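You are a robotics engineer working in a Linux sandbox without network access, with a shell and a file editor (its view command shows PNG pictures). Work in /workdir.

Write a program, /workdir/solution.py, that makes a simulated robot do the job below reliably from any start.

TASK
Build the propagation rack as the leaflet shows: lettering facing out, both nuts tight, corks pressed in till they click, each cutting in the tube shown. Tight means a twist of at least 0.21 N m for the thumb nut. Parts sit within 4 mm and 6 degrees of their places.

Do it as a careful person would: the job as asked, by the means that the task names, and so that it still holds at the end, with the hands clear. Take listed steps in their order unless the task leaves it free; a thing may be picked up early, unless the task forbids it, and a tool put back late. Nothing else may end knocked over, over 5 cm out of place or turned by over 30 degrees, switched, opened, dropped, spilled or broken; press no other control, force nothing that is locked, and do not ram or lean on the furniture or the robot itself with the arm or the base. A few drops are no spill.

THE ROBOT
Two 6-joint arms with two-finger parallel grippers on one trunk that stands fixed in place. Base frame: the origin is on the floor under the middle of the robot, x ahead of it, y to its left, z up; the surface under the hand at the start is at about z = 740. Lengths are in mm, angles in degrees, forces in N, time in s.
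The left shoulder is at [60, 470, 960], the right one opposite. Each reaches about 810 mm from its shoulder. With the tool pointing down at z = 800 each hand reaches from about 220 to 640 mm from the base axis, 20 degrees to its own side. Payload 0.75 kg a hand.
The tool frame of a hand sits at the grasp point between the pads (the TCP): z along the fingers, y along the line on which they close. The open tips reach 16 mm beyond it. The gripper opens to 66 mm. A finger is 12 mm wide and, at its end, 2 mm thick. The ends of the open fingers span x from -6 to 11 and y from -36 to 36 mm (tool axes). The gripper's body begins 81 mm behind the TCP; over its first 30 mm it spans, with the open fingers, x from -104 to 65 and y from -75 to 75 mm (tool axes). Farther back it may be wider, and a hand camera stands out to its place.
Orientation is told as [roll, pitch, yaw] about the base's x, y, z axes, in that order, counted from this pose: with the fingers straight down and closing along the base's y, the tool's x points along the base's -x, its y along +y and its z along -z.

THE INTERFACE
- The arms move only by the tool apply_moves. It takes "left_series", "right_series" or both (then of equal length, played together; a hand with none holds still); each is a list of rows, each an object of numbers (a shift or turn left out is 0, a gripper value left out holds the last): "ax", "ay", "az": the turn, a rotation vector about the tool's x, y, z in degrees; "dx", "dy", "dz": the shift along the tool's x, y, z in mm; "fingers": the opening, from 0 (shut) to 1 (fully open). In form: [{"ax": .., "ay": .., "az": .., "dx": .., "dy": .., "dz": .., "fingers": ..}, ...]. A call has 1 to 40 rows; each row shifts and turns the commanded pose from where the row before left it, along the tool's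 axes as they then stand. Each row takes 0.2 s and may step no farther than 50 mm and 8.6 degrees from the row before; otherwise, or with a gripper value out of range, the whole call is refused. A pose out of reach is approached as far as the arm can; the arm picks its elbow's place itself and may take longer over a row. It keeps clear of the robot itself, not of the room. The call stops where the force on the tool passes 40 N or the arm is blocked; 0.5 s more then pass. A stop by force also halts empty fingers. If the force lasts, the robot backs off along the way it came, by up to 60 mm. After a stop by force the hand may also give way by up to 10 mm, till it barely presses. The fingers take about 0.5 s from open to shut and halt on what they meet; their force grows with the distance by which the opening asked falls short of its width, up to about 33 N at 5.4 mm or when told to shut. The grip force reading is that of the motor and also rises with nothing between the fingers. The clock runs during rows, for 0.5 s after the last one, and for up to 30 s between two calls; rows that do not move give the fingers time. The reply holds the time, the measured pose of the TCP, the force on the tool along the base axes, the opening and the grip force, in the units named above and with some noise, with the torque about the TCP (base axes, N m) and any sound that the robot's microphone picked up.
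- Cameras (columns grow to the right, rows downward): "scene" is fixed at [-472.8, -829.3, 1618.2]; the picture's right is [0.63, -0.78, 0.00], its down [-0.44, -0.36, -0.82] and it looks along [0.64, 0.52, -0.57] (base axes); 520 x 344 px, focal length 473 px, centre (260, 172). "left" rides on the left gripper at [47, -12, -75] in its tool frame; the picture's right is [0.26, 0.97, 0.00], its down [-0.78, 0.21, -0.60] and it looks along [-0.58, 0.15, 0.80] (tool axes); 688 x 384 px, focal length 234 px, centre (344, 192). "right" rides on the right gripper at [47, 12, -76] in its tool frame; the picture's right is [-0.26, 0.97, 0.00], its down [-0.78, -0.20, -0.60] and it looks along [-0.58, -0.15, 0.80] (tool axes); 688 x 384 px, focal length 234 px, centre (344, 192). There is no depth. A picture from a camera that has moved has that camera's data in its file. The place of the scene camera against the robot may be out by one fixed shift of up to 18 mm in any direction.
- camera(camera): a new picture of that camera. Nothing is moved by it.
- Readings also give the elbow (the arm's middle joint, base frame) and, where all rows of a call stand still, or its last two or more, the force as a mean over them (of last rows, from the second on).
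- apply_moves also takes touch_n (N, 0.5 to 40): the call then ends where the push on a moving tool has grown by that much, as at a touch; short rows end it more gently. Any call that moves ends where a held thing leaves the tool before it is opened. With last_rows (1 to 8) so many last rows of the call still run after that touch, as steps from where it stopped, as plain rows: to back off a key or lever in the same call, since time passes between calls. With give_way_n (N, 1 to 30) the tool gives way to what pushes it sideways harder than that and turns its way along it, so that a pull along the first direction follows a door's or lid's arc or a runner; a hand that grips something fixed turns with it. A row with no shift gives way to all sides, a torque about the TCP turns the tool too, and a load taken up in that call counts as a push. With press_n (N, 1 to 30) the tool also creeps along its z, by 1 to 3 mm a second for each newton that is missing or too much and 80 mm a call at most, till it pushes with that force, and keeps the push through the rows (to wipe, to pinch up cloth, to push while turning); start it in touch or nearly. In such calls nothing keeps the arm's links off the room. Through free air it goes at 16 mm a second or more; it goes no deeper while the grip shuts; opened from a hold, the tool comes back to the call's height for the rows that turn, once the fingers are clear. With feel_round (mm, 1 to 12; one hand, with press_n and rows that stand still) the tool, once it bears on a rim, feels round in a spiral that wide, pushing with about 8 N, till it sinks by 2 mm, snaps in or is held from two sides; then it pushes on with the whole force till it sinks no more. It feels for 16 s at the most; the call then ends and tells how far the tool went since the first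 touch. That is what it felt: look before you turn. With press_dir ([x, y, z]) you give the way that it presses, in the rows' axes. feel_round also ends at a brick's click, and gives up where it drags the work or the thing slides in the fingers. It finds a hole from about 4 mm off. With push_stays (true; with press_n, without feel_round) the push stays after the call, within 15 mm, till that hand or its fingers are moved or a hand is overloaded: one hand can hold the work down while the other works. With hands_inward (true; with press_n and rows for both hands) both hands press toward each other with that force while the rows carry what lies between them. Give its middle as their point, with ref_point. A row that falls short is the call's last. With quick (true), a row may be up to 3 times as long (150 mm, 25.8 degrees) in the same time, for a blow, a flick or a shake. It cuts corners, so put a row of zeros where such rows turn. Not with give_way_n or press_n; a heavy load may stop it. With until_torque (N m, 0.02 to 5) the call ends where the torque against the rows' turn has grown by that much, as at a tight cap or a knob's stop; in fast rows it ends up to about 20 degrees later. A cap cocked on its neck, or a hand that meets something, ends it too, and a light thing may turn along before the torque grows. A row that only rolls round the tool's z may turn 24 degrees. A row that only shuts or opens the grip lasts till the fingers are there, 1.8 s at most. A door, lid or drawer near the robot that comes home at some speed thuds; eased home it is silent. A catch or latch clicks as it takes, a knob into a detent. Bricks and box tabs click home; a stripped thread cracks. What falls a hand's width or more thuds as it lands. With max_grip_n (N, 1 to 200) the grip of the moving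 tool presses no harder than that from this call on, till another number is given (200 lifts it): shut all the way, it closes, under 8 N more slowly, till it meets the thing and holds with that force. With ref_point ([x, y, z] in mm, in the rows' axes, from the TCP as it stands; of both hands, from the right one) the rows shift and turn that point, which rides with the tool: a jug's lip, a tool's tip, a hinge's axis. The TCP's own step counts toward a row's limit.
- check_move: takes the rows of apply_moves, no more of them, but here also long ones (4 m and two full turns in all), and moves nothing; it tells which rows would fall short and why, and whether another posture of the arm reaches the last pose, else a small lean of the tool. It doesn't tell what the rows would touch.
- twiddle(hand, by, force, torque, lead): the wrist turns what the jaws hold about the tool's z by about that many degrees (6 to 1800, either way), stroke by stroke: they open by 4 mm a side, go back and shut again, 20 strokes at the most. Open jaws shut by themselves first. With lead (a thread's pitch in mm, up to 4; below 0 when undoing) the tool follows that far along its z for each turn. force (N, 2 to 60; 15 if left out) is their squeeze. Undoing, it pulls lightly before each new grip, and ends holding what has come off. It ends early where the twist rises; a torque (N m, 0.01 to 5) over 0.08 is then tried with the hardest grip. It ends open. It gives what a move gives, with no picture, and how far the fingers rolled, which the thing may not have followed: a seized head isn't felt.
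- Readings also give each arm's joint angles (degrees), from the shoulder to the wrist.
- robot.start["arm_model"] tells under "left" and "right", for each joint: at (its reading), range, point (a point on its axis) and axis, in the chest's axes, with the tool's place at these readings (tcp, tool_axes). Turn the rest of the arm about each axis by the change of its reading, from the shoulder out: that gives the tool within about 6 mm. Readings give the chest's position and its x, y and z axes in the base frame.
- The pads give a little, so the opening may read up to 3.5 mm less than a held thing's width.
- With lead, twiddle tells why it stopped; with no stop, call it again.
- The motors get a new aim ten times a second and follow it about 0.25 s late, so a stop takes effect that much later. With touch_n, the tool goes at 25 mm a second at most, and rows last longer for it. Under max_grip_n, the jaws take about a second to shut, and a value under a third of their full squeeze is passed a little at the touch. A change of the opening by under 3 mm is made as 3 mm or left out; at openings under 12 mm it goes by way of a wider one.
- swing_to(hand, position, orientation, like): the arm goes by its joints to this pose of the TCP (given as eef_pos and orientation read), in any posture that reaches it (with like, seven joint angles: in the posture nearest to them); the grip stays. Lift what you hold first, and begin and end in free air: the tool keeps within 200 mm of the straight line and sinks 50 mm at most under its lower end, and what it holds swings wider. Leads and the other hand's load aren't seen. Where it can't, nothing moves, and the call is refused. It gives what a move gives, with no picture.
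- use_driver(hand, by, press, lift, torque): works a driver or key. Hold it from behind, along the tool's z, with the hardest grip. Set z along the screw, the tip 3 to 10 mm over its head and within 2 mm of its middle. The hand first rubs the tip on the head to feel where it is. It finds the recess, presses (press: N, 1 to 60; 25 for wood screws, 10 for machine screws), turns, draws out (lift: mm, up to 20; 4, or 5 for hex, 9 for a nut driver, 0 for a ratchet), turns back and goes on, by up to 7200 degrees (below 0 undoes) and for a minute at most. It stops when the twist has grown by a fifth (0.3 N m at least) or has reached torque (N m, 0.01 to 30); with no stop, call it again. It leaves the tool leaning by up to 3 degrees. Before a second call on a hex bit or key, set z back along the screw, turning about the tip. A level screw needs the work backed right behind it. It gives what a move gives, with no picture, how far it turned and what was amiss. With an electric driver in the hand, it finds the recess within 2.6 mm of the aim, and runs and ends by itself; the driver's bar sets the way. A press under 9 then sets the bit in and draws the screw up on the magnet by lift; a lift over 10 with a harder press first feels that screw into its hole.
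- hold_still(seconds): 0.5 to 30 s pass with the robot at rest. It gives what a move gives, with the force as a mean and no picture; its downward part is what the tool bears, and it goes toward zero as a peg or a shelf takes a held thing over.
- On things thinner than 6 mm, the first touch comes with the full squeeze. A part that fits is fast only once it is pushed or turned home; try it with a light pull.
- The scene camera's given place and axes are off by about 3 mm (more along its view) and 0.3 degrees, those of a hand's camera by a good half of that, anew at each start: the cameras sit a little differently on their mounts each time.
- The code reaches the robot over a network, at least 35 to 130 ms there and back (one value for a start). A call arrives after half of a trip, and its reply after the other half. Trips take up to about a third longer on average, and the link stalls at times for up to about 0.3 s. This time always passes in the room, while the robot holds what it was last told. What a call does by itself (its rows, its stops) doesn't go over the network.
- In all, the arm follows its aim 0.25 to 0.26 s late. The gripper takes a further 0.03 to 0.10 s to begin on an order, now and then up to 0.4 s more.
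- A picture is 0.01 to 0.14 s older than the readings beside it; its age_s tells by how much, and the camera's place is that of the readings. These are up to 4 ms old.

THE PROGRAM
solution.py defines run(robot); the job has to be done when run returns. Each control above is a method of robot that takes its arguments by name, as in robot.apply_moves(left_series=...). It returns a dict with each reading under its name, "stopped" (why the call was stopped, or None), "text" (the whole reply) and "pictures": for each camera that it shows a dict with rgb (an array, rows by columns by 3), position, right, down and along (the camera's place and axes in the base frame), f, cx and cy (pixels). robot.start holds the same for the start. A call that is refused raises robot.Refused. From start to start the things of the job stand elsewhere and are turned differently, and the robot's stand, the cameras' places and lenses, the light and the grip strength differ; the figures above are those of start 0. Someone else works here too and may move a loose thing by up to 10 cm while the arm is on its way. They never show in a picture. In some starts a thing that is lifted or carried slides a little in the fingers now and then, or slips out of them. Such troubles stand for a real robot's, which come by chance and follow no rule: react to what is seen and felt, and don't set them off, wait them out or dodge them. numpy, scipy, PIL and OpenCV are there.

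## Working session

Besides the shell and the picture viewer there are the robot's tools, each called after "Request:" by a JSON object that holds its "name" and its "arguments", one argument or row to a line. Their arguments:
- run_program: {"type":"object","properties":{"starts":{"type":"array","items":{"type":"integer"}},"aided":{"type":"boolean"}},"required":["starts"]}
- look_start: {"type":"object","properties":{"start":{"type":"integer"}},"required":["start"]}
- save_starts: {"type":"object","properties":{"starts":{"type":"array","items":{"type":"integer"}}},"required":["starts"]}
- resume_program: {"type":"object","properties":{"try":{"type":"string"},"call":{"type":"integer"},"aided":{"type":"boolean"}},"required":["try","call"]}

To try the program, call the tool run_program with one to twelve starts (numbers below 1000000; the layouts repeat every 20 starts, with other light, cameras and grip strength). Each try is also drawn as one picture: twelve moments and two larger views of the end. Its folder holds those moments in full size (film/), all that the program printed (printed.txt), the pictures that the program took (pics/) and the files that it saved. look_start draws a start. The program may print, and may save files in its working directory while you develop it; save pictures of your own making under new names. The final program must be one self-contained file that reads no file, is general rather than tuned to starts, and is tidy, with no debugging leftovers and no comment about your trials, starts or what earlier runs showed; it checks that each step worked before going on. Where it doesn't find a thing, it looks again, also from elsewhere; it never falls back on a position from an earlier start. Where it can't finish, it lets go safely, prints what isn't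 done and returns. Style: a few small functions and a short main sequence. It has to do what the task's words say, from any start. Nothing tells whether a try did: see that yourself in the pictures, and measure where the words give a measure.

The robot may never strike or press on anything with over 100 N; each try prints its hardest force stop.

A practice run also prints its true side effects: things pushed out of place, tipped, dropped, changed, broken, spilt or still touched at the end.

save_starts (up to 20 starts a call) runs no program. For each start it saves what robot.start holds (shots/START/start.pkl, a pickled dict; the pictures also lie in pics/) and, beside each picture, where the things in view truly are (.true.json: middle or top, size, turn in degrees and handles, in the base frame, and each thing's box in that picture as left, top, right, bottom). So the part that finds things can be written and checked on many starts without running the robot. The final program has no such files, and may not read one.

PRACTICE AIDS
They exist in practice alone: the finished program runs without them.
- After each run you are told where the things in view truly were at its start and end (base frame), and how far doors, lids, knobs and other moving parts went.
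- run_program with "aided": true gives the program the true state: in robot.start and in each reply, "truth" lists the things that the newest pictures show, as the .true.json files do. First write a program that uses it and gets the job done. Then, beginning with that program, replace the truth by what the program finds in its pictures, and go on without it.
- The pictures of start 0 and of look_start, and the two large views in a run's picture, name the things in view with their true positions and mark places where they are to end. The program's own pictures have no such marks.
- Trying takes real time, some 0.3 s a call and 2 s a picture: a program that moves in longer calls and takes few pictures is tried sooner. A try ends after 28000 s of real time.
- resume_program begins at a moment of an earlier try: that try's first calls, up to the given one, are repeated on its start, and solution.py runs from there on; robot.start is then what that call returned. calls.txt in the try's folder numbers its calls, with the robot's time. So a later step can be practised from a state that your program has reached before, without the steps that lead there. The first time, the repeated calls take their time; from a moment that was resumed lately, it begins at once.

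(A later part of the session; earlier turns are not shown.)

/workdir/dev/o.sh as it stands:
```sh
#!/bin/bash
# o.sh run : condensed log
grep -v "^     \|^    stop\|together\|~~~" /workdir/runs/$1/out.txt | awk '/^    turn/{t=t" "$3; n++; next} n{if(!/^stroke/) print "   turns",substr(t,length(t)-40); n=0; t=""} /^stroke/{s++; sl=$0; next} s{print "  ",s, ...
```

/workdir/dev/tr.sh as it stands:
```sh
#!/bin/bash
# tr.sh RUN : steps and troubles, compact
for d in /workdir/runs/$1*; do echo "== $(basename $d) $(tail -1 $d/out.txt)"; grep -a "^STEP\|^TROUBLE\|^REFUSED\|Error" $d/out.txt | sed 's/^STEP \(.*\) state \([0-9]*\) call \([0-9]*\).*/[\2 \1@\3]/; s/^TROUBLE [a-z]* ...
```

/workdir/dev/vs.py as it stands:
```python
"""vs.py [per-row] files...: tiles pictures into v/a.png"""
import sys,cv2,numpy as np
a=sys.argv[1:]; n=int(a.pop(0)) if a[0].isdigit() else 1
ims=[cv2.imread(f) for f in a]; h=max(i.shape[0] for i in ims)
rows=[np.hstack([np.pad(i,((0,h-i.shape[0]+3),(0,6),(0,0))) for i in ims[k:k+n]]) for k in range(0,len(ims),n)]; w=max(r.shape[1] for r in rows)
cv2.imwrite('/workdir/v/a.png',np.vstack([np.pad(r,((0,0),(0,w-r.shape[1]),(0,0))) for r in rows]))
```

Request:
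{"name": "run_program", "arguments": {
  "starts": [711,717,706,713,708,704,709,714,705,707,715,712]
}}

```text
start 711: the program ran to its end; ended at 3306 s after 1804 calls; force stops 0; side effects: none; picture: runs/049_start711/film.png
truly, at the start (base frame, mm): rack base middle [521.0, -65.0, 753.0], turned 92.0 degrees; rack rail middle [369.0, -79.0, 746.0], turned -94.0 degrees; name plate middle [385.0, 255.0, 770.0], turned -90.0 degrees; rack upright middle [545.0, 305.0, 798.0], turned -90.0 degrees; rack upright middle [545.0, 205.0, 798.0], turned -90.0 degrees; rooting tube middle [411.0, -328.0, 804.0], turned -91.0 degrees; green cutting middle [357.0, -367.0, 765.0], turned -35.0 degrees; rooting tube middle [410.0, -384.0, 804.0], turned -91.0 degrees; pink cutting middle [530.0, -330.0, 845.0], turned -91.0 degrees; rooting tube middle [409.0, -440.0, 804.0], turned -91.0 degrees; white cutting middle [528.0, -498.0, 845.0], turned -91.0 degrees; rooting tube middle [409.0, -496.0, 804.0], turned -91.0 degrees; purple cutting middle [530.0, -386.0, 845.0], turned -91.0 degrees; thumb nut middle [482.0, 267.0, 757.0], turned 91.0 degrees; thumb nut middle [488.0, 210.0, 757.0], turned -90.0 degrees; bored cork middle [435.0, 336.0, 760.0], turned -90.0 degrees
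truly, at the end (base frame, mm): rack base middle [521.0, -65.0, 753.0], turned 92.0 degrees; rack rail middle [510.0, -66.0, 833.0], turned -88.0 degrees; name plate middle [557.0, -65.0, 772.0], turned 92.0 degrees; rack upright middle [506.0, 79.0, 800.0], turned -89.0 degrees; rack upright middle [514.0, -210.0, 800.0], turned -90.0 degrees; rooting tube middle [507.0, 25.0, 806.0], turned 45.0 degrees; green cutting middle [475.0, -157.0, 851.0], turned 92.0 degrees; rooting tube middle [508.0, -36.0, 806.0], turned 18.0 degrees; pink cutting middle [477.0, -79.0, 851.0], turned 65.0 degrees; rooting tube middle [510.0, -95.0, 806.0], turned -134.0 degrees; white cutting middle [471.0, -35.0, 851.0], turned 89.0 degrees; rooting tube middle [512.0, -155.0, 806.0], turned -117.0 degrees; purple cutting middle [470.0, 26.0, 851.0], turned 88.0 degrees; thumb nut middle [506.0, 79.0, 847.0], turned 53.0 degrees; thumb nut middle [514.0, -210.0, 847.0], turned 152.0 degrees; bored cork middle [506.0, 25.0, 862.0], turned 150.0 degrees

start 717: the program ran to its end; ended at 3139 s after 1729 calls; force stops 0; side effects: none; picture: runs/049_start717/film.png
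truly, at the start (base frame, mm): rack base middle [511.0, 36.0, 753.0], turned -93.0 degrees; rack rail middle [401.0, 49.0, 746.0], turned -95.0 degrees; name plate middle [385.0, 355.0, 770.0], turned -90.0 degrees; rack upright middle [630.0, 467.0, 748.0], turned -146.0 degrees; rack upright middle [545.0, 305.0, 798.0], turned -90.0 degrees; rooting tube middle [400.0, -221.0, 804.0], turned -95.0 degrees; green cutting middle [378.0, -240.0, 742.0], turned 161.0 degrees; rooting tube middle [395.0, -277.0, 804.0], turned -95.0 degrees; pink cutting middle [519.0, -232.0, 845.0], turned -95.0 degrees; rooting tube middle [390.0, -333.0, 804.0], turned -95.0 degrees; white cutting middle [504.0, -399.0, 845.0], turned -95.0 degrees; rooting tube middle [385.0, -389.0, 804.0], turned -95.0 degrees; purple cutting middle [514.0, -287.0, 845.0], turned -95.0 degrees; thumb nut middle [487.0, 350.0, 757.0], turned 14.0 degrees; thumb nut middle [488.0, 284.0, 757.0], turned -21.0 degrees; bored cork middle [435.0, 436.0, 760.0], turned -90.0 degrees
truly, at the end (base frame, mm): rack base middle [511.0, 36.0, 753.0], turned -93.0 degrees; rack rail middle [523.0, 34.0, 833.0], turned -92.0 degrees; name plate middle [476.0, 37.0, 772.0], turned -93.0 degrees; rack upright middle [530.0, 180.0, 800.0], turned -94.0 degrees; rack upright middle [517.0, -110.0, 800.0], turned 86.0 degrees; rooting tube middle [528.0, 124.0, 806.0], turned 3.0 degrees; green cutting middle [564.0, 122.0, 851.0], turned -93.0 degrees; rooting tube middle [525.0, 64.0, 806.0], turned 11.0 degrees; pink cutting middle [562.0, 63.0, 851.0], turned -92.0 degrees; rooting tube middle [523.0, 4.0, 806.0], turned 7.0 degrees; white cutting middle [560.0, 4.0, 851.0], turned -91.0 degrees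; rooting tube middle [520.0, -56.0, 806.0], turned 43.0 degrees; purple cutting middle [557.0, -57.0, 850.0], turned -92.0 degrees; thumb nut middle [530.0, 180.0, 847.0], turned -50.0 degrees; thumb nut middle [517.0, -110.0, 847.0], turned 22.0 degrees; bored cork middle [528.0, 124.0, 862.0], turned -31.0 degrees

start 706: the program ran to its end; ended at 2942 s after 1517 calls; force stops 0; side effects: none; picture: runs/049_start706/film.png
truly, at the start (base frame, mm): rack base middle [441.0, -41.0, 753.0], turned -82.0 degrees; rack rail middle [321.0, -46.0, 746.0], turned -90.0 degrees; name plate middle [335.0, 305.0, 770.0], turned -90.0 degrees; rack upright middle [495.0, 355.0, 798.0], turned -90.0 degrees; rack upright middle [495.0, 255.0, 798.0], turned -90.0 degrees; rooting tube middle [354.0, -277.0, 804.0], turned -87.0 degrees; green cutting middle [478.0, -383.0, 845.0], turned -87.0 degrees; rooting tube middle [356.0, -333.0, 804.0], turned -87.0 degrees; pink cutting middle [473.0, -271.0, 845.0], turned -87.0 degrees; rooting tube middle [359.0, -389.0, 804.0], turned -87.0 degrees; white cutting middle [484.0, -497.0, 759.0], turned 119.0 degrees; rooting tube middle [361.0, -445.0, 804.0], turned -87.0 degrees; purple cutting middle [476.0, -327.0, 845.0], turned -87.0 degrees; thumb nut middle [438.0, 350.0, 757.0], turned -90.0 degrees; thumb nut middle [438.0, 260.0, 757.0], turned -90.0 degrees; bored cork middle [385.0, 386.0, 760.0], turned -90.0 degrees
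truly, at the end (base frame, mm): rack base middle [442.0, -40.0, 753.0], turned -82.0 degrees; rack rail middle [453.0, -39.0, 833.0], turned -82.0 degrees; name plate middle [407.0, -46.0, 772.0], turned -82.0 degrees; rack upright middle [433.0, 105.0, 800.0], turned -83.0 degrees; rack upright middle [474.0, -182.0, 800.0], turned -84.0 degrees; rooting tube middle [442.0, 50.0, 806.0], turned 21.0 degrees; green cutting middle [479.0, 56.0, 853.0], turned -80.0 degrees; rooting tube middle [450.0, -9.0, 806.0], turned 22.0 degrees; pink cutting middle [487.0, -4.0, 854.0], turned -83.0 degrees; rooting tube middle [458.0, -68.0, 806.0], turned 37.0 degrees; white cutting middle [495.0, -63.0, 851.0], turned -81.0 degrees; rooting tube middle [468.0, -128.0, 806.0], turned -121.0 degrees; purple cutting middle [504.0, -124.0, 851.0], turned -83.0 degrees; thumb nut middle [433.0, 105.0, 847.0], turned -163.0 degrees; thumb nut middle [474.0, -182.0, 847.0], turned 76.0 degrees; bored cork middle [442.0, 50.0, 862.0], turned -19.0 degrees

start 713: the program ran to its end; ended at 3287 s after 1758 calls; force stops 0; side effects: none; picture: runs/049_start713/film.png
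truly, at the start (base frame, mm): rack base middle [417.0, -83.0, 753.0], turned -86.0 degrees; rack rail middle [256.0, -103.0, 746.0], turned -90.0 degrees; name plate middle [279.0, 262.0, 770.0], turned -93.0 degrees; rack upright middle [530.0, 276.0, 748.0], turned -14.0 degrees; rack upright middle [437.0, 204.0, 798.0], turned -93.0 degrees; rooting tube middle [320.0, -316.0, 804.0], turned -90.0 degrees; green cutting middle [440.0, -428.0, 845.0], turned -90.0 degrees; rooting tube middle [320.0, -372.0, 804.0], turned -90.0 degrees; pink cutting middle [440.0, -316.0, 845.0], turned -90.0 degrees; rooting tube middle [320.0, -428.0, 804.0], turned -90.0 degrees; white cutting middle [434.0, -545.0, 759.0], turned 120.0 degrees; rooting tube middle [320.0, -484.0, 804.0], turned -90.0 degrees; purple cutting middle [440.0, -372.0, 845.0], turned -90.0 degrees; thumb nut middle [384.0, 302.0, 757.0], turned -93.0 degrees; thumb nut middle [393.0, 352.0, 757.0], turned -96.0 degrees; bored cork middle [333.0, 341.0, 760.0], turned -93.0 degrees
truly, at the end (base frame, mm): rack base middle [417.0, -83.0, 753.0], turned -86.0 degrees; rack rail middle [430.0, -82.0, 833.0], turned -86.0 degrees; name plate middle [382.0, -86.0, 772.0], turned -86.0 degrees; rack upright middle [419.0, 62.0, 800.0], turned -87.0 degrees; rack upright middle [440.0, -227.0, 800.0], turned 93.0 degrees; rooting tube middle [425.0, 8.0, 806.0], turned 36.0 degrees; green cutting middle [462.0, 11.0, 851.0], turned -85.0 degrees; rooting tube middle [429.0, -51.0, 806.0], turned 34.0 degrees; pink cutting middle [466.0, -49.0, 851.0], turned -87.0 degrees; rooting tube middle [433.0, -112.0, 806.0], turned -55.0 degrees; white cutting middle [472.0, -112.0, 852.0], turned -89.0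 degrees; rooting tube middle [438.0, -172.0, 806.0], turned -12.0 degrees; purple cutting middle [475.0, -170.0, 851.0], turned -87.0 degrees; thumb nut middle [440.0, -227.0, 847.0], turned -17.0 degrees; bored cork middle [430.0, -51.0, 862.0], turned 50.0 degrees; bored cork middle [435.0, -112.0, 862.0], turned 169.0 degrees

start 708: the program ran to its end; ended at 3160 s after 1612 calls; force stops 0; side effects: none; picture: runs/049_start708/film.png
truly, at the start (base frame, mm): rack base middle [401.0, -56.0, 753.0], turned -93.0 degrees; rack rail middle [260.0, -56.0, 746.0], turned -87.0 degrees; name plate middle [285.0, 255.0, 770.0], turned -90.0 degrees; rack upright middle [445.0, 305.0, 798.0], turned -90.0 degrees; rack upright middle [445.0, 205.0, 798.0], turned -90.0 degrees; rooting tube middle [280.0, -332.0, 804.0], turned -81.0 degrees; green cutting middle [415.0, -424.0, 845.0], turned -81.0 degrees; rooting tube middle [288.0, -387.0, 804.0], turned -81.0 degrees; pink cutting middle [425.0, -269.0, 742.0], turned 100.0 degrees; rooting tube middle [297.0, -443.0, 804.0], turned -81.0 degrees; white cutting middle [463.0, -540.0, 759.0], turned 156.0 degrees; rooting tube middle [305.0, -498.0, 804.0], turned -81.0 degrees; purple cutting middle [490.0, -403.0, 763.0], turned -73.0 degrees; thumb nut middle [388.0, 300.0, 757.0], turned -90.0 degrees; thumb nut middle [388.0, 210.0, 757.0], turned -90.0 degrees; bored cork middle [335.0, 336.0, 760.0], turned -90.0 degrees
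truly, at the end (base frame, mm): rack base middle [401.0, -56.0, 753.0], turned -93.0 degrees; rack rail middle [414.0, -56.0, 833.0], turned -93.0 degrees; name plate middle [366.0, -55.0, 772.0], turned -93.0 degrees; rack upright middle [421.0, 88.0, 800.0], turned -94.0 degrees; rack upright middle [405.0, -201.0, 800.0], turned -94.0 degrees; rooting tube middle [419.0, 33.0, 806.0], turned 118.0 degrees; green cutting middle [455.0, 25.0, 851.0], turned -103.0 degrees; rooting tube middle [416.0, -26.0, 806.0], turned 59.0 degrees; pink cutting middle [454.0, -30.0, 853.0], turned -95.0 degrees; rooting tube middle [413.0, -87.0, 806.0], turned 116.0 degrees; white cutting middle [450.0, -89.0, 851.0], turned -95.0 degrees; rooting tube middle [410.0, -146.0, 806.0], turned -1.0 degrees; purple cutting middle [447.0, -152.0, 851.0], turned -99.0 degrees; thumb nut middle [421.0, 88.0, 847.0], turned -88.0 degrees; thumb nut middle [405.0, -201.0, 847.0], turned -12.0 degrees; bored cork middle [420.0, 33.0, 862.0], turned 0.0 degrees

start 704: the program ran to its end; ended at 3386 s after 1734 calls; force stops 0; side effects: none; picture: runs/049_start704/film.png
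truly, at the start (base frame, mm): rack base middle [501.0, 39.0, 753.0], turned -88.0 degrees; rack rail middle [361.0, 38.0, 746.0], turned -93.0 degrees; name plate middle [385.0, 355.0, 770.0], turned -90.0 degrees; rack upright middle [628.0, 415.0, 757.0], turned 161.0 degrees; rack upright middle [545.0, 305.0, 798.0], turned -90.0 degrees; rooting tube middle [399.0, -222.0, 804.0], turned -97.0 degrees; green cutting middle [505.0, -348.0, 845.0], turned -97.0 degrees; rooting tube middle [393.0, -278.0, 804.0], turned -97.0 degrees; pink cutting middle [535.0, -267.0, 750.0], turned 173.0 degrees; rooting tube middle [386.0, -334.0, 804.0], turned -97.0 degrees; white cutting middle [498.0, -404.0, 845.0], turned -97.0 degrees; rooting tube middle [379.0, -389.0, 804.0], turned -97.0 degrees; purple cutting middle [603.0, -310.0, 766.0], turned 36.0 degrees; thumb nut middle [488.0, 400.0, 757.0], turned -90.0 degrees; thumb nut middle [488.0, 310.0, 757.0], turned -90.0 degrees; bored cork middle [435.0, 436.0, 760.0], turned -90.0 degrees
truly, at the end (base frame, mm): rack base middle [501.0, 39.0, 753.0], turned -88.0 degrees; rack rail middle [513.0, 40.0, 833.0], turned -88.0 degrees; name plate middle [465.0, 38.0, 772.0], turned -88.0 degrees; rack upright middle [509.0, 184.0, 800.0], turned 90.0 degrees; rack upright middle [517.0, -106.0, 800.0], turned -90.0 degrees; rooting tube middle [512.0, 130.0, 806.0], turned -13.0 degrees; green cutting middle [550.0, 129.0, 853.0], turned -90.0 degrees; rooting tube middle [514.0, 69.0, 806.0], turned 15.0 degrees; pink cutting middle [552.0, 69.0, 853.0], turned -90.0 degrees; rooting tube middle [515.0, 9.0, 806.0], turned 34.0 degrees; white cutting middle [552.0, 8.0, 851.0], turned -91.0 degrees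; rooting tube middle [517.0, -50.0, 806.0], turned -15.0 degrees; purple cutting middle [554.0, -54.0, 851.0], turned -96.0 degrees; thumb nut middle [509.0, 184.0, 847.0], turned -177.0 degrees; thumb nut middle [517.0, -106.0, 847.0], turned 53.0 degrees; bored cork middle [513.0, 130.0, 862.0], turned -14.0 degrees

start 709: the program ran to its end; ended at 3062 s after 1657 calls; force stops 0; side effects: none; picture: runs/049_start709/film.png
truly, at the start (base frame, mm): rack base middle [477.0, -24.0, 753.0], turned -97.0 degrees; rack rail middle [351.0, 4.0, 746.0], turned 90.0 degrees; name plate middle [335.0, 305.0, 770.0], turned -90.0 degrees; rack upright middle [593.0, 393.0, 766.0], turned 92.0 degrees; rack upright middle [495.0, 255.0, 798.0], turned -90.0 degrees; rooting tube middle [370.0, -266.0, 804.0], turned -90.0 degrees; green cutting middle [301.0, -288.0, 759.0], turned 144.0 degrees; rooting tube middle [370.0, -322.0, 804.0], turned -90.0 degrees; pink cutting middle [490.0, -266.0, 845.0], turned -90.0 degrees; rooting tube middle [370.0, -378.0, 804.0], turned -90.0 degrees; white cutting middle [490.0, -434.0, 845.0], turned -90.0 degrees; rooting tube middle [370.0, -434.0, 804.0], turned -90.0 degrees; purple cutting middle [490.0, -322.0, 845.0], turned -90.0 degrees; thumb nut middle [438.0, 350.0, 757.0], turned -90.0 degrees; thumb nut middle [438.0, 260.0, 757.0], turned -90.0 degrees; bored cork middle [385.0, 386.0, 760.0], turned -90.0 degrees
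truly, at the end (base frame, mm): rack base middle [477.0, -24.0, 753.0], turned -97.0 degrees; rack rail middle [489.0, -27.0, 833.0], turned 83.0 degrees; name plate middle [441.0, -20.0, 772.0], turned -97.0 degrees; rack upright middle [506.0, 118.0, 800.0], turned 82.0 degrees; rack upright middle [471.0, -169.0, 800.0], turned -97.0 degrees; rooting tube middle [501.0, 64.0, 806.0], turned -7.0 degrees; green cutting middle [538.0, 58.0, 854.0], turned -99.0 degrees; rooting tube middle [493.0, 3.0, 806.0], turned 22.0 degrees; pink cutting middle [530.0, 0.0, 851.0], turned -96.0 degrees; rooting tube middle [486.0, -56.0, 806.0], turned 35.0 degrees; white cutting middle [524.0, -59.0, 853.0], turned -95.0 degrees; rooting tube middle [479.0, -116.0, 806.0], turned -142.0 degrees; purple cutting middle [516.0, -121.0, 851.0], turned -98.0 degrees; thumb nut middle [506.0, 118.0, 847.0], turned -5.0 degrees; thumb nut middle [471.0, -169.0, 847.0], turned 45.0 degrees; bored cork middle [501.0, 64.0, 862.0], turned 144.0 degrees

start 714: the program ran to its end; ended at 3133 s after 1715 calls; force stops 0; side effects: none; picture: runs/049_start714/film.png
truly, at the start (base frame, mm): rack base middle [502.0, 33.0, 753.0], turned -86.0 degrees; rack rail middle [353.0, 22.0, 746.0], turned -101.0 degrees; name plate middle [385.0, 355.0, 770.0], turned -90.0 degrees; rack upright middle [545.0, 405.0, 798.0], turned -90.0 degrees; rack upright middle [545.0, 305.0, 798.0], turned -90.0 degrees; rooting tube middle [411.0, -231.0, 804.0], turned -89.0 degrees; green cutting middle [704.0, -386.0, 759.0], turned -171.0 degrees; rooting tube middle [413.0, -287.0, 804.0], turned -89.0 degrees; pink cutting middle [531.0, -228.0, 845.0], turned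 -89.0 degrees; rooting tube middle [414.0, -343.0, 804.0], turned -89.0 degrees; white cutting middle [535.0, -396.0, 845.0], turned -89.0 degrees; rooting tube middle [416.0, -399.0, 804.0], turned -89.0 degrees; purple cutting middle [532.0, -284.0, 845.0], turned -89.0 degrees; thumb nut middle [488.0, 400.0, 757.0], turned -90.0 degrees; thumb nut middle [488.0, 310.0, 757.0], turned -90.0 degrees; bored cork middle [435.0, 436.0, 760.0], turned -90.0 degrees
truly, at the end (base frame, mm): rack base middle [502.0, 33.0, 753.0], turned -86.0 degrees; rack rail middle [514.0, 33.0, 833.0], turned -85.0 degrees; name plate middle [466.0, 31.0, 772.0], turned -86.0 degrees; rack upright middle [525.0, -111.0, 800.0], turned -87.0 degrees; rooting tube middle [508.0, 123.0, 806.0], turned -9.0 degrees; green cutting middle [545.0, 123.0, 851.0], turned -91.0 degrees; rooting tube middle [513.0, 63.0, 806.0], turned 18.0 degrees; pink cutting middle [549.0, 68.0, 851.0], turned -82.0 degrees; rooting tube middle [517.0, 3.0, 806.0], turned 17.0 degrees; white cutting middle [556.0, 6.0, 853.0], turned -86.0 degrees; purple cutting middle [560.0, -53.0, 853.0], turned -85.0 degrees; thumb nut middle [503.0, 178.0, 847.0], turned -118.0 degrees; thumb nut middle [525.0, -111.0, 847.0], turned -105.0 degrees; bored cork middle [509.0, 123.0, 862.0], turned 4.0 degrees; bored cork middle [513.0, 63.0, 862.0], turned 3.0 degrees; bored cork middle [518.0, 3.0, 862.0], turned -25.0 degrees

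start 705: the program ran to its end; ended at 812 s after 423 calls; force stops 0; side effects: none; picture: runs/049_start705/film.png
truly, at the start (base frame, mm): rack base middle [423.0, -73.0, 753.0], turned -84.0 degrees; rack rail middle [259.0, -100.0, 746.0], turned -86.0 degrees; name plate middle [285.0, 255.0, 770.0], turned -90.0 degrees; rack upright middle [445.0, 305.0, 798.0], turned -90.0 degrees; rack upright middle [445.0, 205.0, 798.0], turned -90.0 degrees; rooting tube middle [315.0, -318.0, 804.0], turned -89.0 degrees; green cutting middle [437.0, -426.0, 845.0], turned -89.0 degrees; rooting tube middle [316.0, -374.0, 804.0], turned -89.0 degrees; pink cutting middle [434.0, -314.0, 845.0], turned -89.0 degrees; rooting tube middle [318.0, -430.0, 804.0], turned -89.0 degrees; white cutting middle [439.0, -482.0, 845.0], turned -89.0 degrees; rooting tube middle [319.0, -486.0, 804.0], turned -89.0 degrees; purple cutting middle [436.0, -370.0, 845.0], turned -89.0 degrees; thumb nut middle [388.0, 300.0, 757.0], turned -90.0 degrees; thumb nut middle [384.0, 376.0, 750.0], turned 176.0 degrees; bored cork middle [335.0, 336.0, 760.0], turned -90.0 degrees
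truly, at the end (base frame, mm): rack base middle [423.0, -73.0, 753.0], turned -84.0 degrees; rack rail middle [176.0, -85.0, 746.0], turned -86.0 degrees; name plate middle [387.0, -77.0, 772.0], turned -84.0 degrees; rack upright middle [420.0, 73.0, 800.0], turned -84.0 degrees; rack upright middle [450.0, -215.0, 800.0], turned 96.0 degrees; rooting tube middle [315.0, -318.0, 804.0], turned -89.0 degrees; green cutting middle [437.0, -426.0, 845.0], turned -89.0 degrees; rooting tube middle [316.0, -374.0, 804.0], turned -89.0 degrees; pink cutting middle [434.0, -314.0, 845.0], turned -89.0 degrees; rooting tube middle [318.0, -430.0, 804.0], turned -89.0 degrees; white cutting middle [439.0, -482.0, 845.0], turned -89.0 degrees; rooting tube middle [319.0, -486.0, 804.0], turned -89.0 degrees; purple cutting middle [436.0, -370.0, 845.0], turned -89.0 degrees; bored cork middle [335.0, 282.0, 760.0], turned -90.0 degrees; bored cork middle [335.0, 228.0, 760.0], turned -90.0 degrees; bored cork middle [363.0, 127.0, 754.0], turned 175.0 degrees
Stopped, as the rail is nowhere to be seen. Not done: rail, thumb nut, thumb nut, tube, tube, tube, tube, cork, cork, cork, cork, green cutting, pink cutting, white cutting, purple cutting.

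start 707: the program ran to its end; ended at 3134 s after 1602 calls; force stops 0; side effects: none; picture: runs/049_start707/film.png
truly, at the start (base frame, mm): rack base middle [397.0, -58.0, 753.0], turned -93.0 degrees; rack rail middle [271.0, -88.0, 746.0], turned -85.0 degrees; name plate middle [285.0, 255.0, 770.0], turned -90.0 degrees; rack upright middle [445.0, 305.0, 798.0], turned -90.0 degrees; rack upright middle [445.0, 205.0, 798.0], turned -90.0 degrees; rooting tube middle [279.0, -320.0, 804.0], turned -88.0 degrees; green cutting middle [403.0, -427.0, 845.0], turned -88.0 degrees; rooting tube middle [281.0, -376.0, 804.0], turned -88.0 degrees; pink cutting middle [399.0, -315.0, 845.0], turned -88.0 degrees; rooting tube middle [283.0, -432.0, 804.0], turned -88.0 degrees; white cutting middle [405.0, -483.0, 845.0], turned -88.0 degrees; rooting tube middle [286.0, -488.0, 804.0], turned -88.0 degrees; purple cutting middle [401.0, -371.0, 845.0], turned -88.0 degrees; thumb nut middle [380.0, 262.0, 757.0], turned 93.0 degrees; thumb nut middle [393.0, 182.0, 757.0], turned -102.0 degrees; bored cork middle [335.0, 336.0, 760.0], turned -90.0 degrees
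truly, at the end (base frame, mm): rack base middle [397.0, -59.0, 753.0], turned -93.0 degrees; rack rail middle [409.0, -60.0, 833.0], turned -92.0 degrees; name plate middle [362.0, -58.0, 772.0], turned -93.0 degrees; rack upright middle [416.0, 86.0, 800.0], turned -94.0 degrees; rack upright middle [403.0, -204.0, 800.0], turned 86.0 degrees; rooting tube middle [413.0, 31.0, 806.0], turned 44.0 degrees; green cutting middle [451.0, 30.0, 854.0], turned -92.0 degrees; rooting tube middle [411.0, -29.0, 806.0], turned 57.0 degrees; pink cutting middle [449.0, -29.0, 854.0], turned -90.0 degrees; rooting tube middle [409.0, -89.0, 806.0], turned -62.0 degrees; white cutting middle [446.0, -94.0, 853.0], turned -97.0 degrees; rooting tube middle [407.0, -149.0, 806.0], turned -17.0 degrees; purple cutting middle [443.0, -149.0, 851.0], turned -90.0 degrees; thumb nut middle [416.0, 86.0, 847.0], turned 123.0 degrees; thumb nut middle [403.0, -204.0, 847.0], turned 143.0 degrees; bored cork middle [414.0, 31.0, 862.0], turned 27.0 degrees

start 715: the program ran to its end; ended at 2450 s after 1372 calls; force stops 0; side effects: none; picture: runs/049_start715/film.png
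truly, at the start (base frame, mm): rack base middle [506.0, -34.0, 753.0], turned -93.0 degrees; rack rail middle [382.0, -49.0, 746.0], turned -83.0 degrees; name plate middle [385.0, 305.0, 770.0], turned -90.0 degrees; rack upright middle [653.0, 379.0, 765.0], turned -93.0 degrees; rack upright middle [545.0, 255.0, 798.0], turned -90.0 degrees; rooting tube middle [417.0, -276.0, 804.0], turned -91.0 degrees; green cutting middle [535.0, -389.0, 845.0], turned -91.0 degrees; rooting tube middle [416.0, -332.0, 804.0], turned -91.0 degrees; pink cutting middle [536.0, -277.0, 845.0], turned -91.0 degrees; rooting tube middle [416.0, -388.0, 804.0], turned -91.0 degrees; white cutting middle [534.0, -445.0, 845.0], turned -91.0 degrees; rooting tube middle [415.0, -444.0, 804.0], turned -91.0 degrees; purple cutting middle [536.0, -333.0, 845.0], turned -91.0 degrees; thumb nut middle [488.0, 318.0, 757.0], turned -33.0 degrees; thumb nut middle [485.0, 406.0, 757.0], turned 97.0 degrees; bored cork middle [435.0, 386.0, 760.0], turned -90.0 degrees
truly, at the end (base frame, mm): rack base middle [506.0, -34.0, 753.0], turned -93.0 degrees; rack rail middle [518.0, -35.0, 833.0], turned -93.0 degrees; name plate middle [470.0, -33.0, 772.0], turned -92.0 degrees; rack upright middle [525.0, 110.0, 800.0], turned -94.0 degrees; rack upright middle [511.0, -179.0, 800.0], turned -93.0 degrees; rooting tube middle [523.0, 56.0, 806.0], turned 25.0 degrees; green cutting middle [535.0, -389.0, 845.0], turned -91.0 degrees; rooting tube middle [520.0, -4.0, 806.0], turned 12.0 degrees; pink cutting middle [536.0, -277.0, 845.0], turned -91.0 degrees; rooting tube middle [519.0, -65.0, 821.0], turned 16.0 degrees; white cutting middle [534.0, -445.0, 845.0], turned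 -91.0 degrees; rooting tube middle [415.0, -444.0, 804.0], turned -91.0 degrees; purple cutting middle [536.0, -333.0, 845.0], turned -91.0 degrees; thumb nut middle [511.0, -179.0, 847.0], turned 37.0 degrees; thumb nut middle [525.0, 110.0, 847.0], turned -173.0 degrees; bored cork middle [435.0, 386.0, 760.0], turned -90.0 degrees
Stopped, as the tube is nowhere to be seen. Not done: tube, tube, cork, cork, cork, cork, green cutting, pink cutting, white cutting, purple cutting.

start 712: the program ran to its end; ended at 3062 s after 1574 calls; force stops 0; side effects: none; picture: runs/049_start712/film.png
truly, at the start (base frame, mm): rack base middle [465.0, -15.0, 753.0], turned -82.0 degrees; rack rail middle [301.0, -13.0, 746.0], turned -88.0 degrees; name plate middle [335.0, 305.0, 770.0], turned -90.0 degrees; rack upright middle [495.0, 355.0, 798.0], turned -90.0 degrees; rack upright middle [495.0, 255.0, 798.0], turned -90.0 degrees; rooting tube middle [370.0, -266.0, 804.0], turned -90.0 degrees; green cutting middle [490.0, -378.0, 845.0], turned -90.0 degrees; rooting tube middle [370.0, -322.0, 804.0], turned -90.0 degrees; pink cutting middle [490.0, -266.0, 845.0], turned -90.0 degrees; rooting tube middle [370.0, -378.0, 804.0], turned -90.0 degrees; white cutting middle [479.0, -493.0, 759.0], turned 75.0 degrees; rooting tube middle [370.0, -434.0, 804.0], turned -90.0 degrees; purple cutting middle [490.0, -322.0, 845.0], turned -90.0 degrees; thumb nut middle [440.0, 313.0, 757.0], turned -24.0 degrees; thumb nut middle [438.0, 260.0, 757.0], turned -90.0 degrees; bored cork middle [385.0, 386.0, 760.0], turned -90.0 degrees
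truly, at the end (base frame, mm): rack base middle [466.0, -15.0, 753.0], turned -82.0 degrees; rack rail middle [478.0, -15.0, 833.0], turned -82.0 degrees; name plate middle [431.0, -21.0, 772.0], turned -82.0 degrees; rack upright middle [456.0, 130.0, 800.0], turned -83.0 degrees; rack upright middle [499.0, -157.0, 800.0], turned -83.0 degrees; rooting tube middle [465.0, 75.0, 806.0], turned 41.0 degrees; green cutting middle [503.0, 81.0, 853.0], turned -80.0 degrees; rooting tube middle [475.0, 15.0, 806.0], turned 21.0 degrees; pink cutting middle [512.0, 21.0, 853.0], turned -80.0 degrees; rooting tube middle [483.0, -44.0, 806.0], turned 22.0 degrees; white cutting middle [520.0, -37.0, 853.0], turned -80.0 degrees; rooting tube middle [492.0, -103.0, 806.0], turned -155.0 degrees; purple cutting middle [530.0, -99.0, 853.0], turned -84.0 degrees; thumb nut middle [456.0, 130.0, 847.0], turned 165.0 degrees; thumb nut middle [499.0, -157.0, 847.0], turned -114.0 degrees; bored cork middle [466.0, 75.0, 862.0], turned 10.0 degrees
```

```bash
cd /workdir; dev/tr.sh 049 | sed 's/\[\([0-9]*\) \([a-z]*\)@[0-9]*\]/\1/g' | cut -c1-300; dev/o.sh 049_start705 170 | sed -n '/STEP rail/,$p' | grep -v settled | head -50; ls runs/049_start705/snap | tail -5
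```

```text
== 049_start704 cpu 232.5 calls 1734
 1 2 3 4 5 6 7 8 9 10 11 12 13 14 15 16 17 18
== 049_start705 cpu 65.5 calls 423
 1 2 3 4 !rail lost
== 049_start706 cpu 211.5 calls 1517
 1 2 3 4 5 6 7 8 9 10 11 12 13 14 15 16 17 18
== 049_start707 cpu 225.1 calls 1602
 1 !plate does not go down x2 2 3 4 5 6 7 8 9 10 11 12 13 14 15 16 17 18
== 049_start708 cpu 270.1 calls 1612
 1 2 3 4 5 6 7 8 9 10 11 12 13 14 15 16 17 18 !purple lost
== 049_start709 cpu 197.3 calls 1657
 1 2 3 4 5 !nut lost 6 7 8 9 10 11 12 13 14 15 16 17 18
== 049_start711 cpu 185.7 calls 1804
 1 2 3 4 !rail lost 5 6 7 8 9 10 11 12 13 14 15 16 17 18
== 049_start712 cpu 211.3 calls 1574
 1 2 3 4 5 !nut misses its stud 6 7 8 9 10 11 12 13 14 15 16 17 18
== 049_start713 cpu 239.7 calls 1758
 1 2 3 4 5 6 !left arm was stopped: the held thing left the tool 7 8 9 10 11 12 13 14 !cork lost 15 16 17 18
== 049_start714 cpu 195.4 calls 1715
 1 2 3 4 5 6 7 8 9 10 11 12 13 14 15 16 17 18 !green lost
== 049_start715 cpu 121.3 calls 1372
 1 2 3 4 5 6 7 8 9 !tube does not go down x3 !right arm was stopped: the held thing left the tool
== 049_start717 cpu 167.1 calls 1729
 1 2 3 !left arm was stopped: the held thing left the tool 4 5 6 7 8 9 10 11 12 13 14 15 16 17 18
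STEP rail state 4 call 239 t 452
  plan rail 2.64 inf
take rail right lean 0.3 width 44.0
  shut [-0.18 -0.99  0.31  0.04  0.02 -0.19] 0.0
TROUBLE rail the rail is not where it was 
fit rail [255.21 -99.55 747.01] 0.37 0.01 707.76 [0.01]
fit rail [479.85 331.71 746.24] 0.02 0.04 63.12 [0.04 0.04]
fit rail [481.13 331.12 746.49] 0.0 0.03 64.78 [0.03 0.03]
fit rail [483.41 338.62 746.49] 0.01 0.03 67.16 [0.03 0.03]
fit rail [480.9  330.83 746.45] 0.0 0.03 65.12 [0.03 0.03]
fit rail [ 183.41 -132.45  745.65] 0.19 0.19 317.36 [0.19 0.19]
fit rail [ 192.22 -103.61  747.71] 0.14 0.11 388.27 [0.09 0.09]
fit rail [ 201.27 -100.85  748.95] 0.11 0.07 536.48 [0.06 0.06]
fit rail [614.58 106.68 746.45] 0.01 0.03 223.63 [0.03 0.03]
fit rail [197.64 -94.33 748.75] 0.11 0.11 815.59 [0.11 0.11]
fit rail [ 192.41 -114.32  746.49] 0.07 0.1 780.4 [0.1 0.1]
fit rail [ 184.22 -118.57  748.04] 0.25 0.17 673.96 [0.15 0.15]
fit rail [ 193.39 -104.51  748.76] 0.05 0.12 778.4 [0.1 0.1]
Traceback (most recent call last):
  File "solution.py", line 2175, in run
    work_through(world, to_do)
  File "solution.py", line 2146, in work_through
    recover(world, seat, trouble)
  File "solution.py", line 2124, in recover
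    find_all(world, [])
  File "solution.py", line 1390, in find_all
    raise Hopeless("the %s is nowhere to be seen" % missing(world)[0].name)
<run_path>.Hopeless: the rail is nowhere to be seen

cpu 65.5 calls 423
008_take_upright.png
009_up_upright.png
010_seated_upright.png
011_take_rail.png
012_closer_rail.png
```

```bash
cd /workdir; sed -n '/STEP tube state 9/,$p' runs/049_start715/out.txt | grep -av "^     \|together" | cut -c1-150 | head -90; ls runs/049_start715/snap | tail -8
```

```text
STEP tube state 9 call 1019 t 1815
  plan tube 2.02 inf
take tube right lean 29.9 width 25.0
    settled 50.41 [-0.96 -0.48  0.   -0.15 -0.12  0.09]
    stop 32 [1.5  0.83 1.14] 0.06
    stop 20 [-0.56  0.52  0.13] 0.05
    stop 10 [0.23 0.04 0.88] 0.24
    stop 4 [ 0.24 -0.66 -0.54] 0.16
    stop 0 [ 0.4   0.99 -0.42] -0.22
  shut [ 0.43  0.98  1.01 -0.15  0.06 -0.29] 23.4
  slid? [ 1.02  0.98 -0.1  -0.28 -0.58  0.17] 0.39
    settled 100.92 [ 0.49 -1.48 -0.3   0.12  0.3   0.05]
    stop 106.0 [-1.02 -1.44 -5.09] -0.04
    stop 100.0 [ 0.72 -0.38  0.91] 0.11
    stop 95.0 [ 1.14 -0.43  2.29] 0.23
    stop 92.0 [0.16 0.02 0.85] 0.06
    stop 89.5 [-1.24 -1.41  0.13] -0.3
    stop 85.63 [0.5  0.05 0.34] -0.11
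    stop 81.97 [ 1.05 -0.05  0.37] 0.03
    stop 78.34 [ 0.18 -0.72 -0.22] 0.14
    stop 74.12 [ 1.22 -0.02  0.79] 0.25
  worked 74.91 0
  slid? [-0.12 -0.41  0.27  0.16  0.18 -0.1 ] 0.5
  entered [ 1.18  0.51 76.69  0.57 -0.26  0.14] 0.28
    stop 62.5 [ 0.31 -0.06  1.46] -0.05
    stop 50.5 [ 0.72 -0.47  1.02] 0.13
    stop 34.0 [-0.72  0.35 -0.24] -0.43
    stop 28.0 [-0.93  0.26 -0.37] -0.09
    stop 23.0 [-0.92  0.24 -1.17] -0.16
    stop 20.0 [-0.69  0.3   0.42] -0.15
    stop 17.5 [-0.77  0.56 -0.06] -0.2
    stop 13.44 [ 1.52  0.33 -0.08] 0.08
    stop 9.36 [2.25 1.64 4.01] 0.12
    stop 8.86 [2.58 1.87 4.42] 0.13
    stop 8.36 [2.56 1.76 5.01] 0.23
    stop 7.86 [1.81 1.11 5.52] 0.06
    stop 7.36 [0.86 0.52 5.9 ] -0.6
    stop 6.86 [ 0.31 -0.22  6.35] -0.93
    stop 6.36 [ 0.15 -0.89  7.28] 0.15
    stop 5.86 [ 0.38 -0.56  7.8 ] 0.16
    stop 5.36 [0.81 0.69 8.08] -1.06
    stop 4.86 [0.81 0.69 8.68] -1.06
    stop 4.36 [1.15 0.74 8.75] 3.66
    stop 3.86 [1.01 0.76 9.19] 2.27
    stop 3.36 [0.51 0.2  9.92] 3.49
    stop 2.86 [-0.5   1.02 10.42] 6.7
  worked 13.28 14
TROUBLE tube the tube does not go down 
AGAIN tube
  plan tube 0.3 inf
  slid? [ 1.98  0.14  0.46  0.23 -1.42 -0.14] 0.43
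    settled 99.74 [-0.34  0.32  0.19  0.09  0.3  -0.05]
    stop 106.0 [-1.81 -2.25 -7.14] -0.08
    stop 100.0 [ 0.4  -0.45 -0.02] 0.06
    stop 95.0 [ 1.14 -0.24  1.98] 0.3
    stop 92.0 [0.36 0.63 2.59] -0.02
    stop 89.5 [-0.    0.23  0.55] -0.0
    stop 86.05 [0.89 0.47 0.97] -0.02
    stop 83.03 [ 0.06 -0.24  0.41] -0.12
    stop 79.44 [1.58 0.65 0.89] -0.02
    stop 76.33 [0.61 0.11 0.75] 0.12
    stop 73.09 [-0.49  0.32 -0.23] -0.11
  worked 72.85 0
  slid? [ 0.17  0.58 -1.42  0.25 -0.99 -0.16] 0.52
  entered [-0.47 -0.53 73.31 -0.42  0.28  0.22] 0.25
    stop 60.27 [-0.63  0.15  1.68] -0.01
    stop 48.27 [0.23 0.54 0.33] -0.1
    stop 34.0 [ 0.85 -0.05  1.03] 0.07
    stop 28.0 [-0.56  0.5   1.4 ] -0.33
    stop 23.0 [-0.55  0.4  -0.02] -0.21
    stop 20.0 [-0.5   0.06 -1.13] -0.23
    stop 17.5 [0.05 0.48 1.33] -0.11
    stop 14.83 [1.98 1.91 4.14] 0.09
    stop 14.33 [2.75 2.46 4.65] 0.16
    stop 13.83 [2.02 1.19 4.99] 0.08
    stop 13.33 [1.41 1.08 5.48] -0.03
    stop 12.83 [0.71 0.46 5.61] 1.65
    stop 12.33 [0.59 0.25 6.11] 1.54
    stop 11.83 [0.58 0.15 6.77] 2.27
    stop 11.33 [-0.25  0.56  6.91] 4.84
    stop 10.83 [-0.42  0.98  7.7 ] 6.48
    stop 10.33 [-0.93  1.22  8.2 ] 5.73
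    stop 9.83 [-1.43  1.57  8.56] 2.14
    stop 9.33 [-1.12  1.47  9.07] 1.45
    stop 8.83 [-0.31  0.29  9.33] 0.51
    stop 8.33 [-1.12 -0.41 10.09] -0.61
  worked 18.42 14
TROUBLE tube the tube does not go down 
AGAIN tube
  plan tube 0.43 inf
035_stuck_tube.png
036_up_tube.png
037_in_tube.png
038_stuck_tube.png
039_up_tube.png
040_in_tube.png
041_stuck_tube.png
042_closer_tube.png
```

```bash
cd /workdir; sed -n '/STEP tube state 9/,$p' runs/049_start715/out.txt | grep -av "^     \|together\|    stop" | cut -c1-150 | tail -48; S=runs/049_start715/snap; ls $S | tail -14; python3 dev/vs.py 2 $S/030_up_tube.png $S/031_in_tube.png $S/032_stuck_tube.png $S/035_stuck_tube.png $S/042_closer_tube.png runs/049_start705/snap/011_take_rail.png runs/049_start705/snap/012_closer_rail.png
```

```text
  slid? [ 1.65 -0.47  0.38  0.08 -1.09 -0.04] 0.35
    settled 110.27 [ 1.21  1.23 -0.75 -0.12  0.43 -0.17]
  worked 73.05 0
  slid? [ 2.42  0.41 -1.64  0.42 -3.13 -0.28] 0.42
  entered [-3.08 -1.86 74.7  -0.77  1.22 -0.17] 0.14
  worked 23.78 14
TROUBLE tube the tube does not go down 
AGAIN tube
  two relays
  plan tube inf 7.33
TROUBLE tube the right arm was stopped: stopped in row 5 (right hand): the held thing left the tool; the commanded pose is now the measured one 
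fit tube [481.16 -52.97 795.56] 3.17 0.23 172.84 [0.2]
fit tube [ 424.21 -272.34  804.07] 1.56 0.2 37.48 [0.18]
fit tube [ 422.78 -329.15  804.67] 0.39 0.24 22.5 [0.22]
fit tube [ 419.95 -385.05  805.27] 0.87 0.17 7.44 [0.11]
fit tube [450.55  63.47 752.55] 89.69 0.06 125.79 [0.06 0.06]
fit tube [605.55 143.1  753.8 ] 88.37 0.35 17.2 [0.35 0.34]
fit tube [421.25  46.34 752.92] 90.76 0.04 184.04 [0.02 0.05]
fit tube [473.61  11.86 820.06] 94.55 0.21 174.37 [0.22 0.18]
fit tube [ 422.21 -271.16  808.08] 1.17 0.13 221.76 [0.14]
fit tube [ 420.99 -329.97  803.17] 0.41 0.16 251.46 [0.15]
fit tube [ 421.44 -381.34  802.32] 3.65 0.27 205.88 [0.24]
fit tube [668.96 427.93 752.83] 90.63 0.19 193.97 [0.18 0.19]
fit tube [722.   420.18 753.39] 88.18 0.0 0.0 [0. 0.]
fit tube [722.94 273.74 759.83] 89.93 0.32 26.32 [0.   0.29]
fit tube [722.59  45.25 753.52] 88.83 0.17 77.43 [0.16 0.18]
fit tube [ 421.15 -272.75  805.24] 0.59 0.25 172.28 [0.24]
fit tube [ 421.74 -327.06  802.78] 3.48 0.18 183.55 [0.19]
fit tube [ 416.82 -386.02  806.8 ] 1.05 0.15 182.01 [0.15]
fit tube [717.8  198.92 752.93] 88.91 0.0 0.0 [0. 0.]
fit tube [493.67  56.66 775.51] 89.65 0.15 244.87 [0.15 0.14]
fit tube [756.8  481.57 752.99] 92.08 0.19 40.33 [0.19 0.17]
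fit tube [ 441.62 -175.98  754.01] 92.37 0.14 230.92 [0.12 0.13]
Traceback (most recent call last):
  File "solution.py", line 2175, in run
    work_through(world, to_do)
    ~~~~~~~~~~~~^^^^^^^^^^^^^^
  File "solution.py", line 2146, in work_through
    recover(world, seat, trouble)
    ~~~~~~~^^^^^^^^^^^^^^^^^^^^^^
  File "solution.py", line 2124, in recover
    find_all(world, [])
    ~~~~~~~~^^^^^^^^^^^
  File "solution.py", line 1390, in find_all
    raise Hopeless("the %s is nowhere to be seen" % missing(world)[0].name)
<run_path>.Hopeless: the tube is nowhere to be seen

cpu 121.3 calls 1372
029_up_tube.png
030_in_tube.png
031_seated_tube.png
032_take_tube.png
033_up_tube.png
034_in_tube.png
035_stuck_tube.png
036_up_tube.png
037_in_tube.png
038_stuck_tube.png
039_up_tube.png
040_in_tube.png
041_stuck_tube.png
042_closer_tube.png[ WARN:0@0.010] global loadsave.cpp:275 findDecoder imread_('runs/049_start715/snap/030_up_tube.png'): can't open/read file: check file path/integrity
[ WARN:0@0.010] global loadsave.cpp:275 findDecoder imread_('runs/049_start715/snap/031_in_tube.png'): can't open/read file: check file path/integrity
[ WARN:0@0.010] global loadsave.cpp:275 findDecoder imread_('runs/049_start715/snap/032_stuck_tube.png'): can't open/read file: check file path/integrity
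Traceback (most recent call last):
  File "/workdir/dev/vs.py", line 4, in <module>
    ims=[cv2.imread(f) for f in a]; h=max(i.shape[0] for i in ims)
                                      ~~~^^^^^^^^^^^^^^^^^^^^^^^^^
  File "/workdir/dev/vs.py", line 4, in <genexpr>
    ims=[cv2.imread(f) for f in a]; h=max(i.shape[0] for i in ims)
                                          ^^^^^^^
AttributeError: 'NoneType' object has no attribute 'shape'
```

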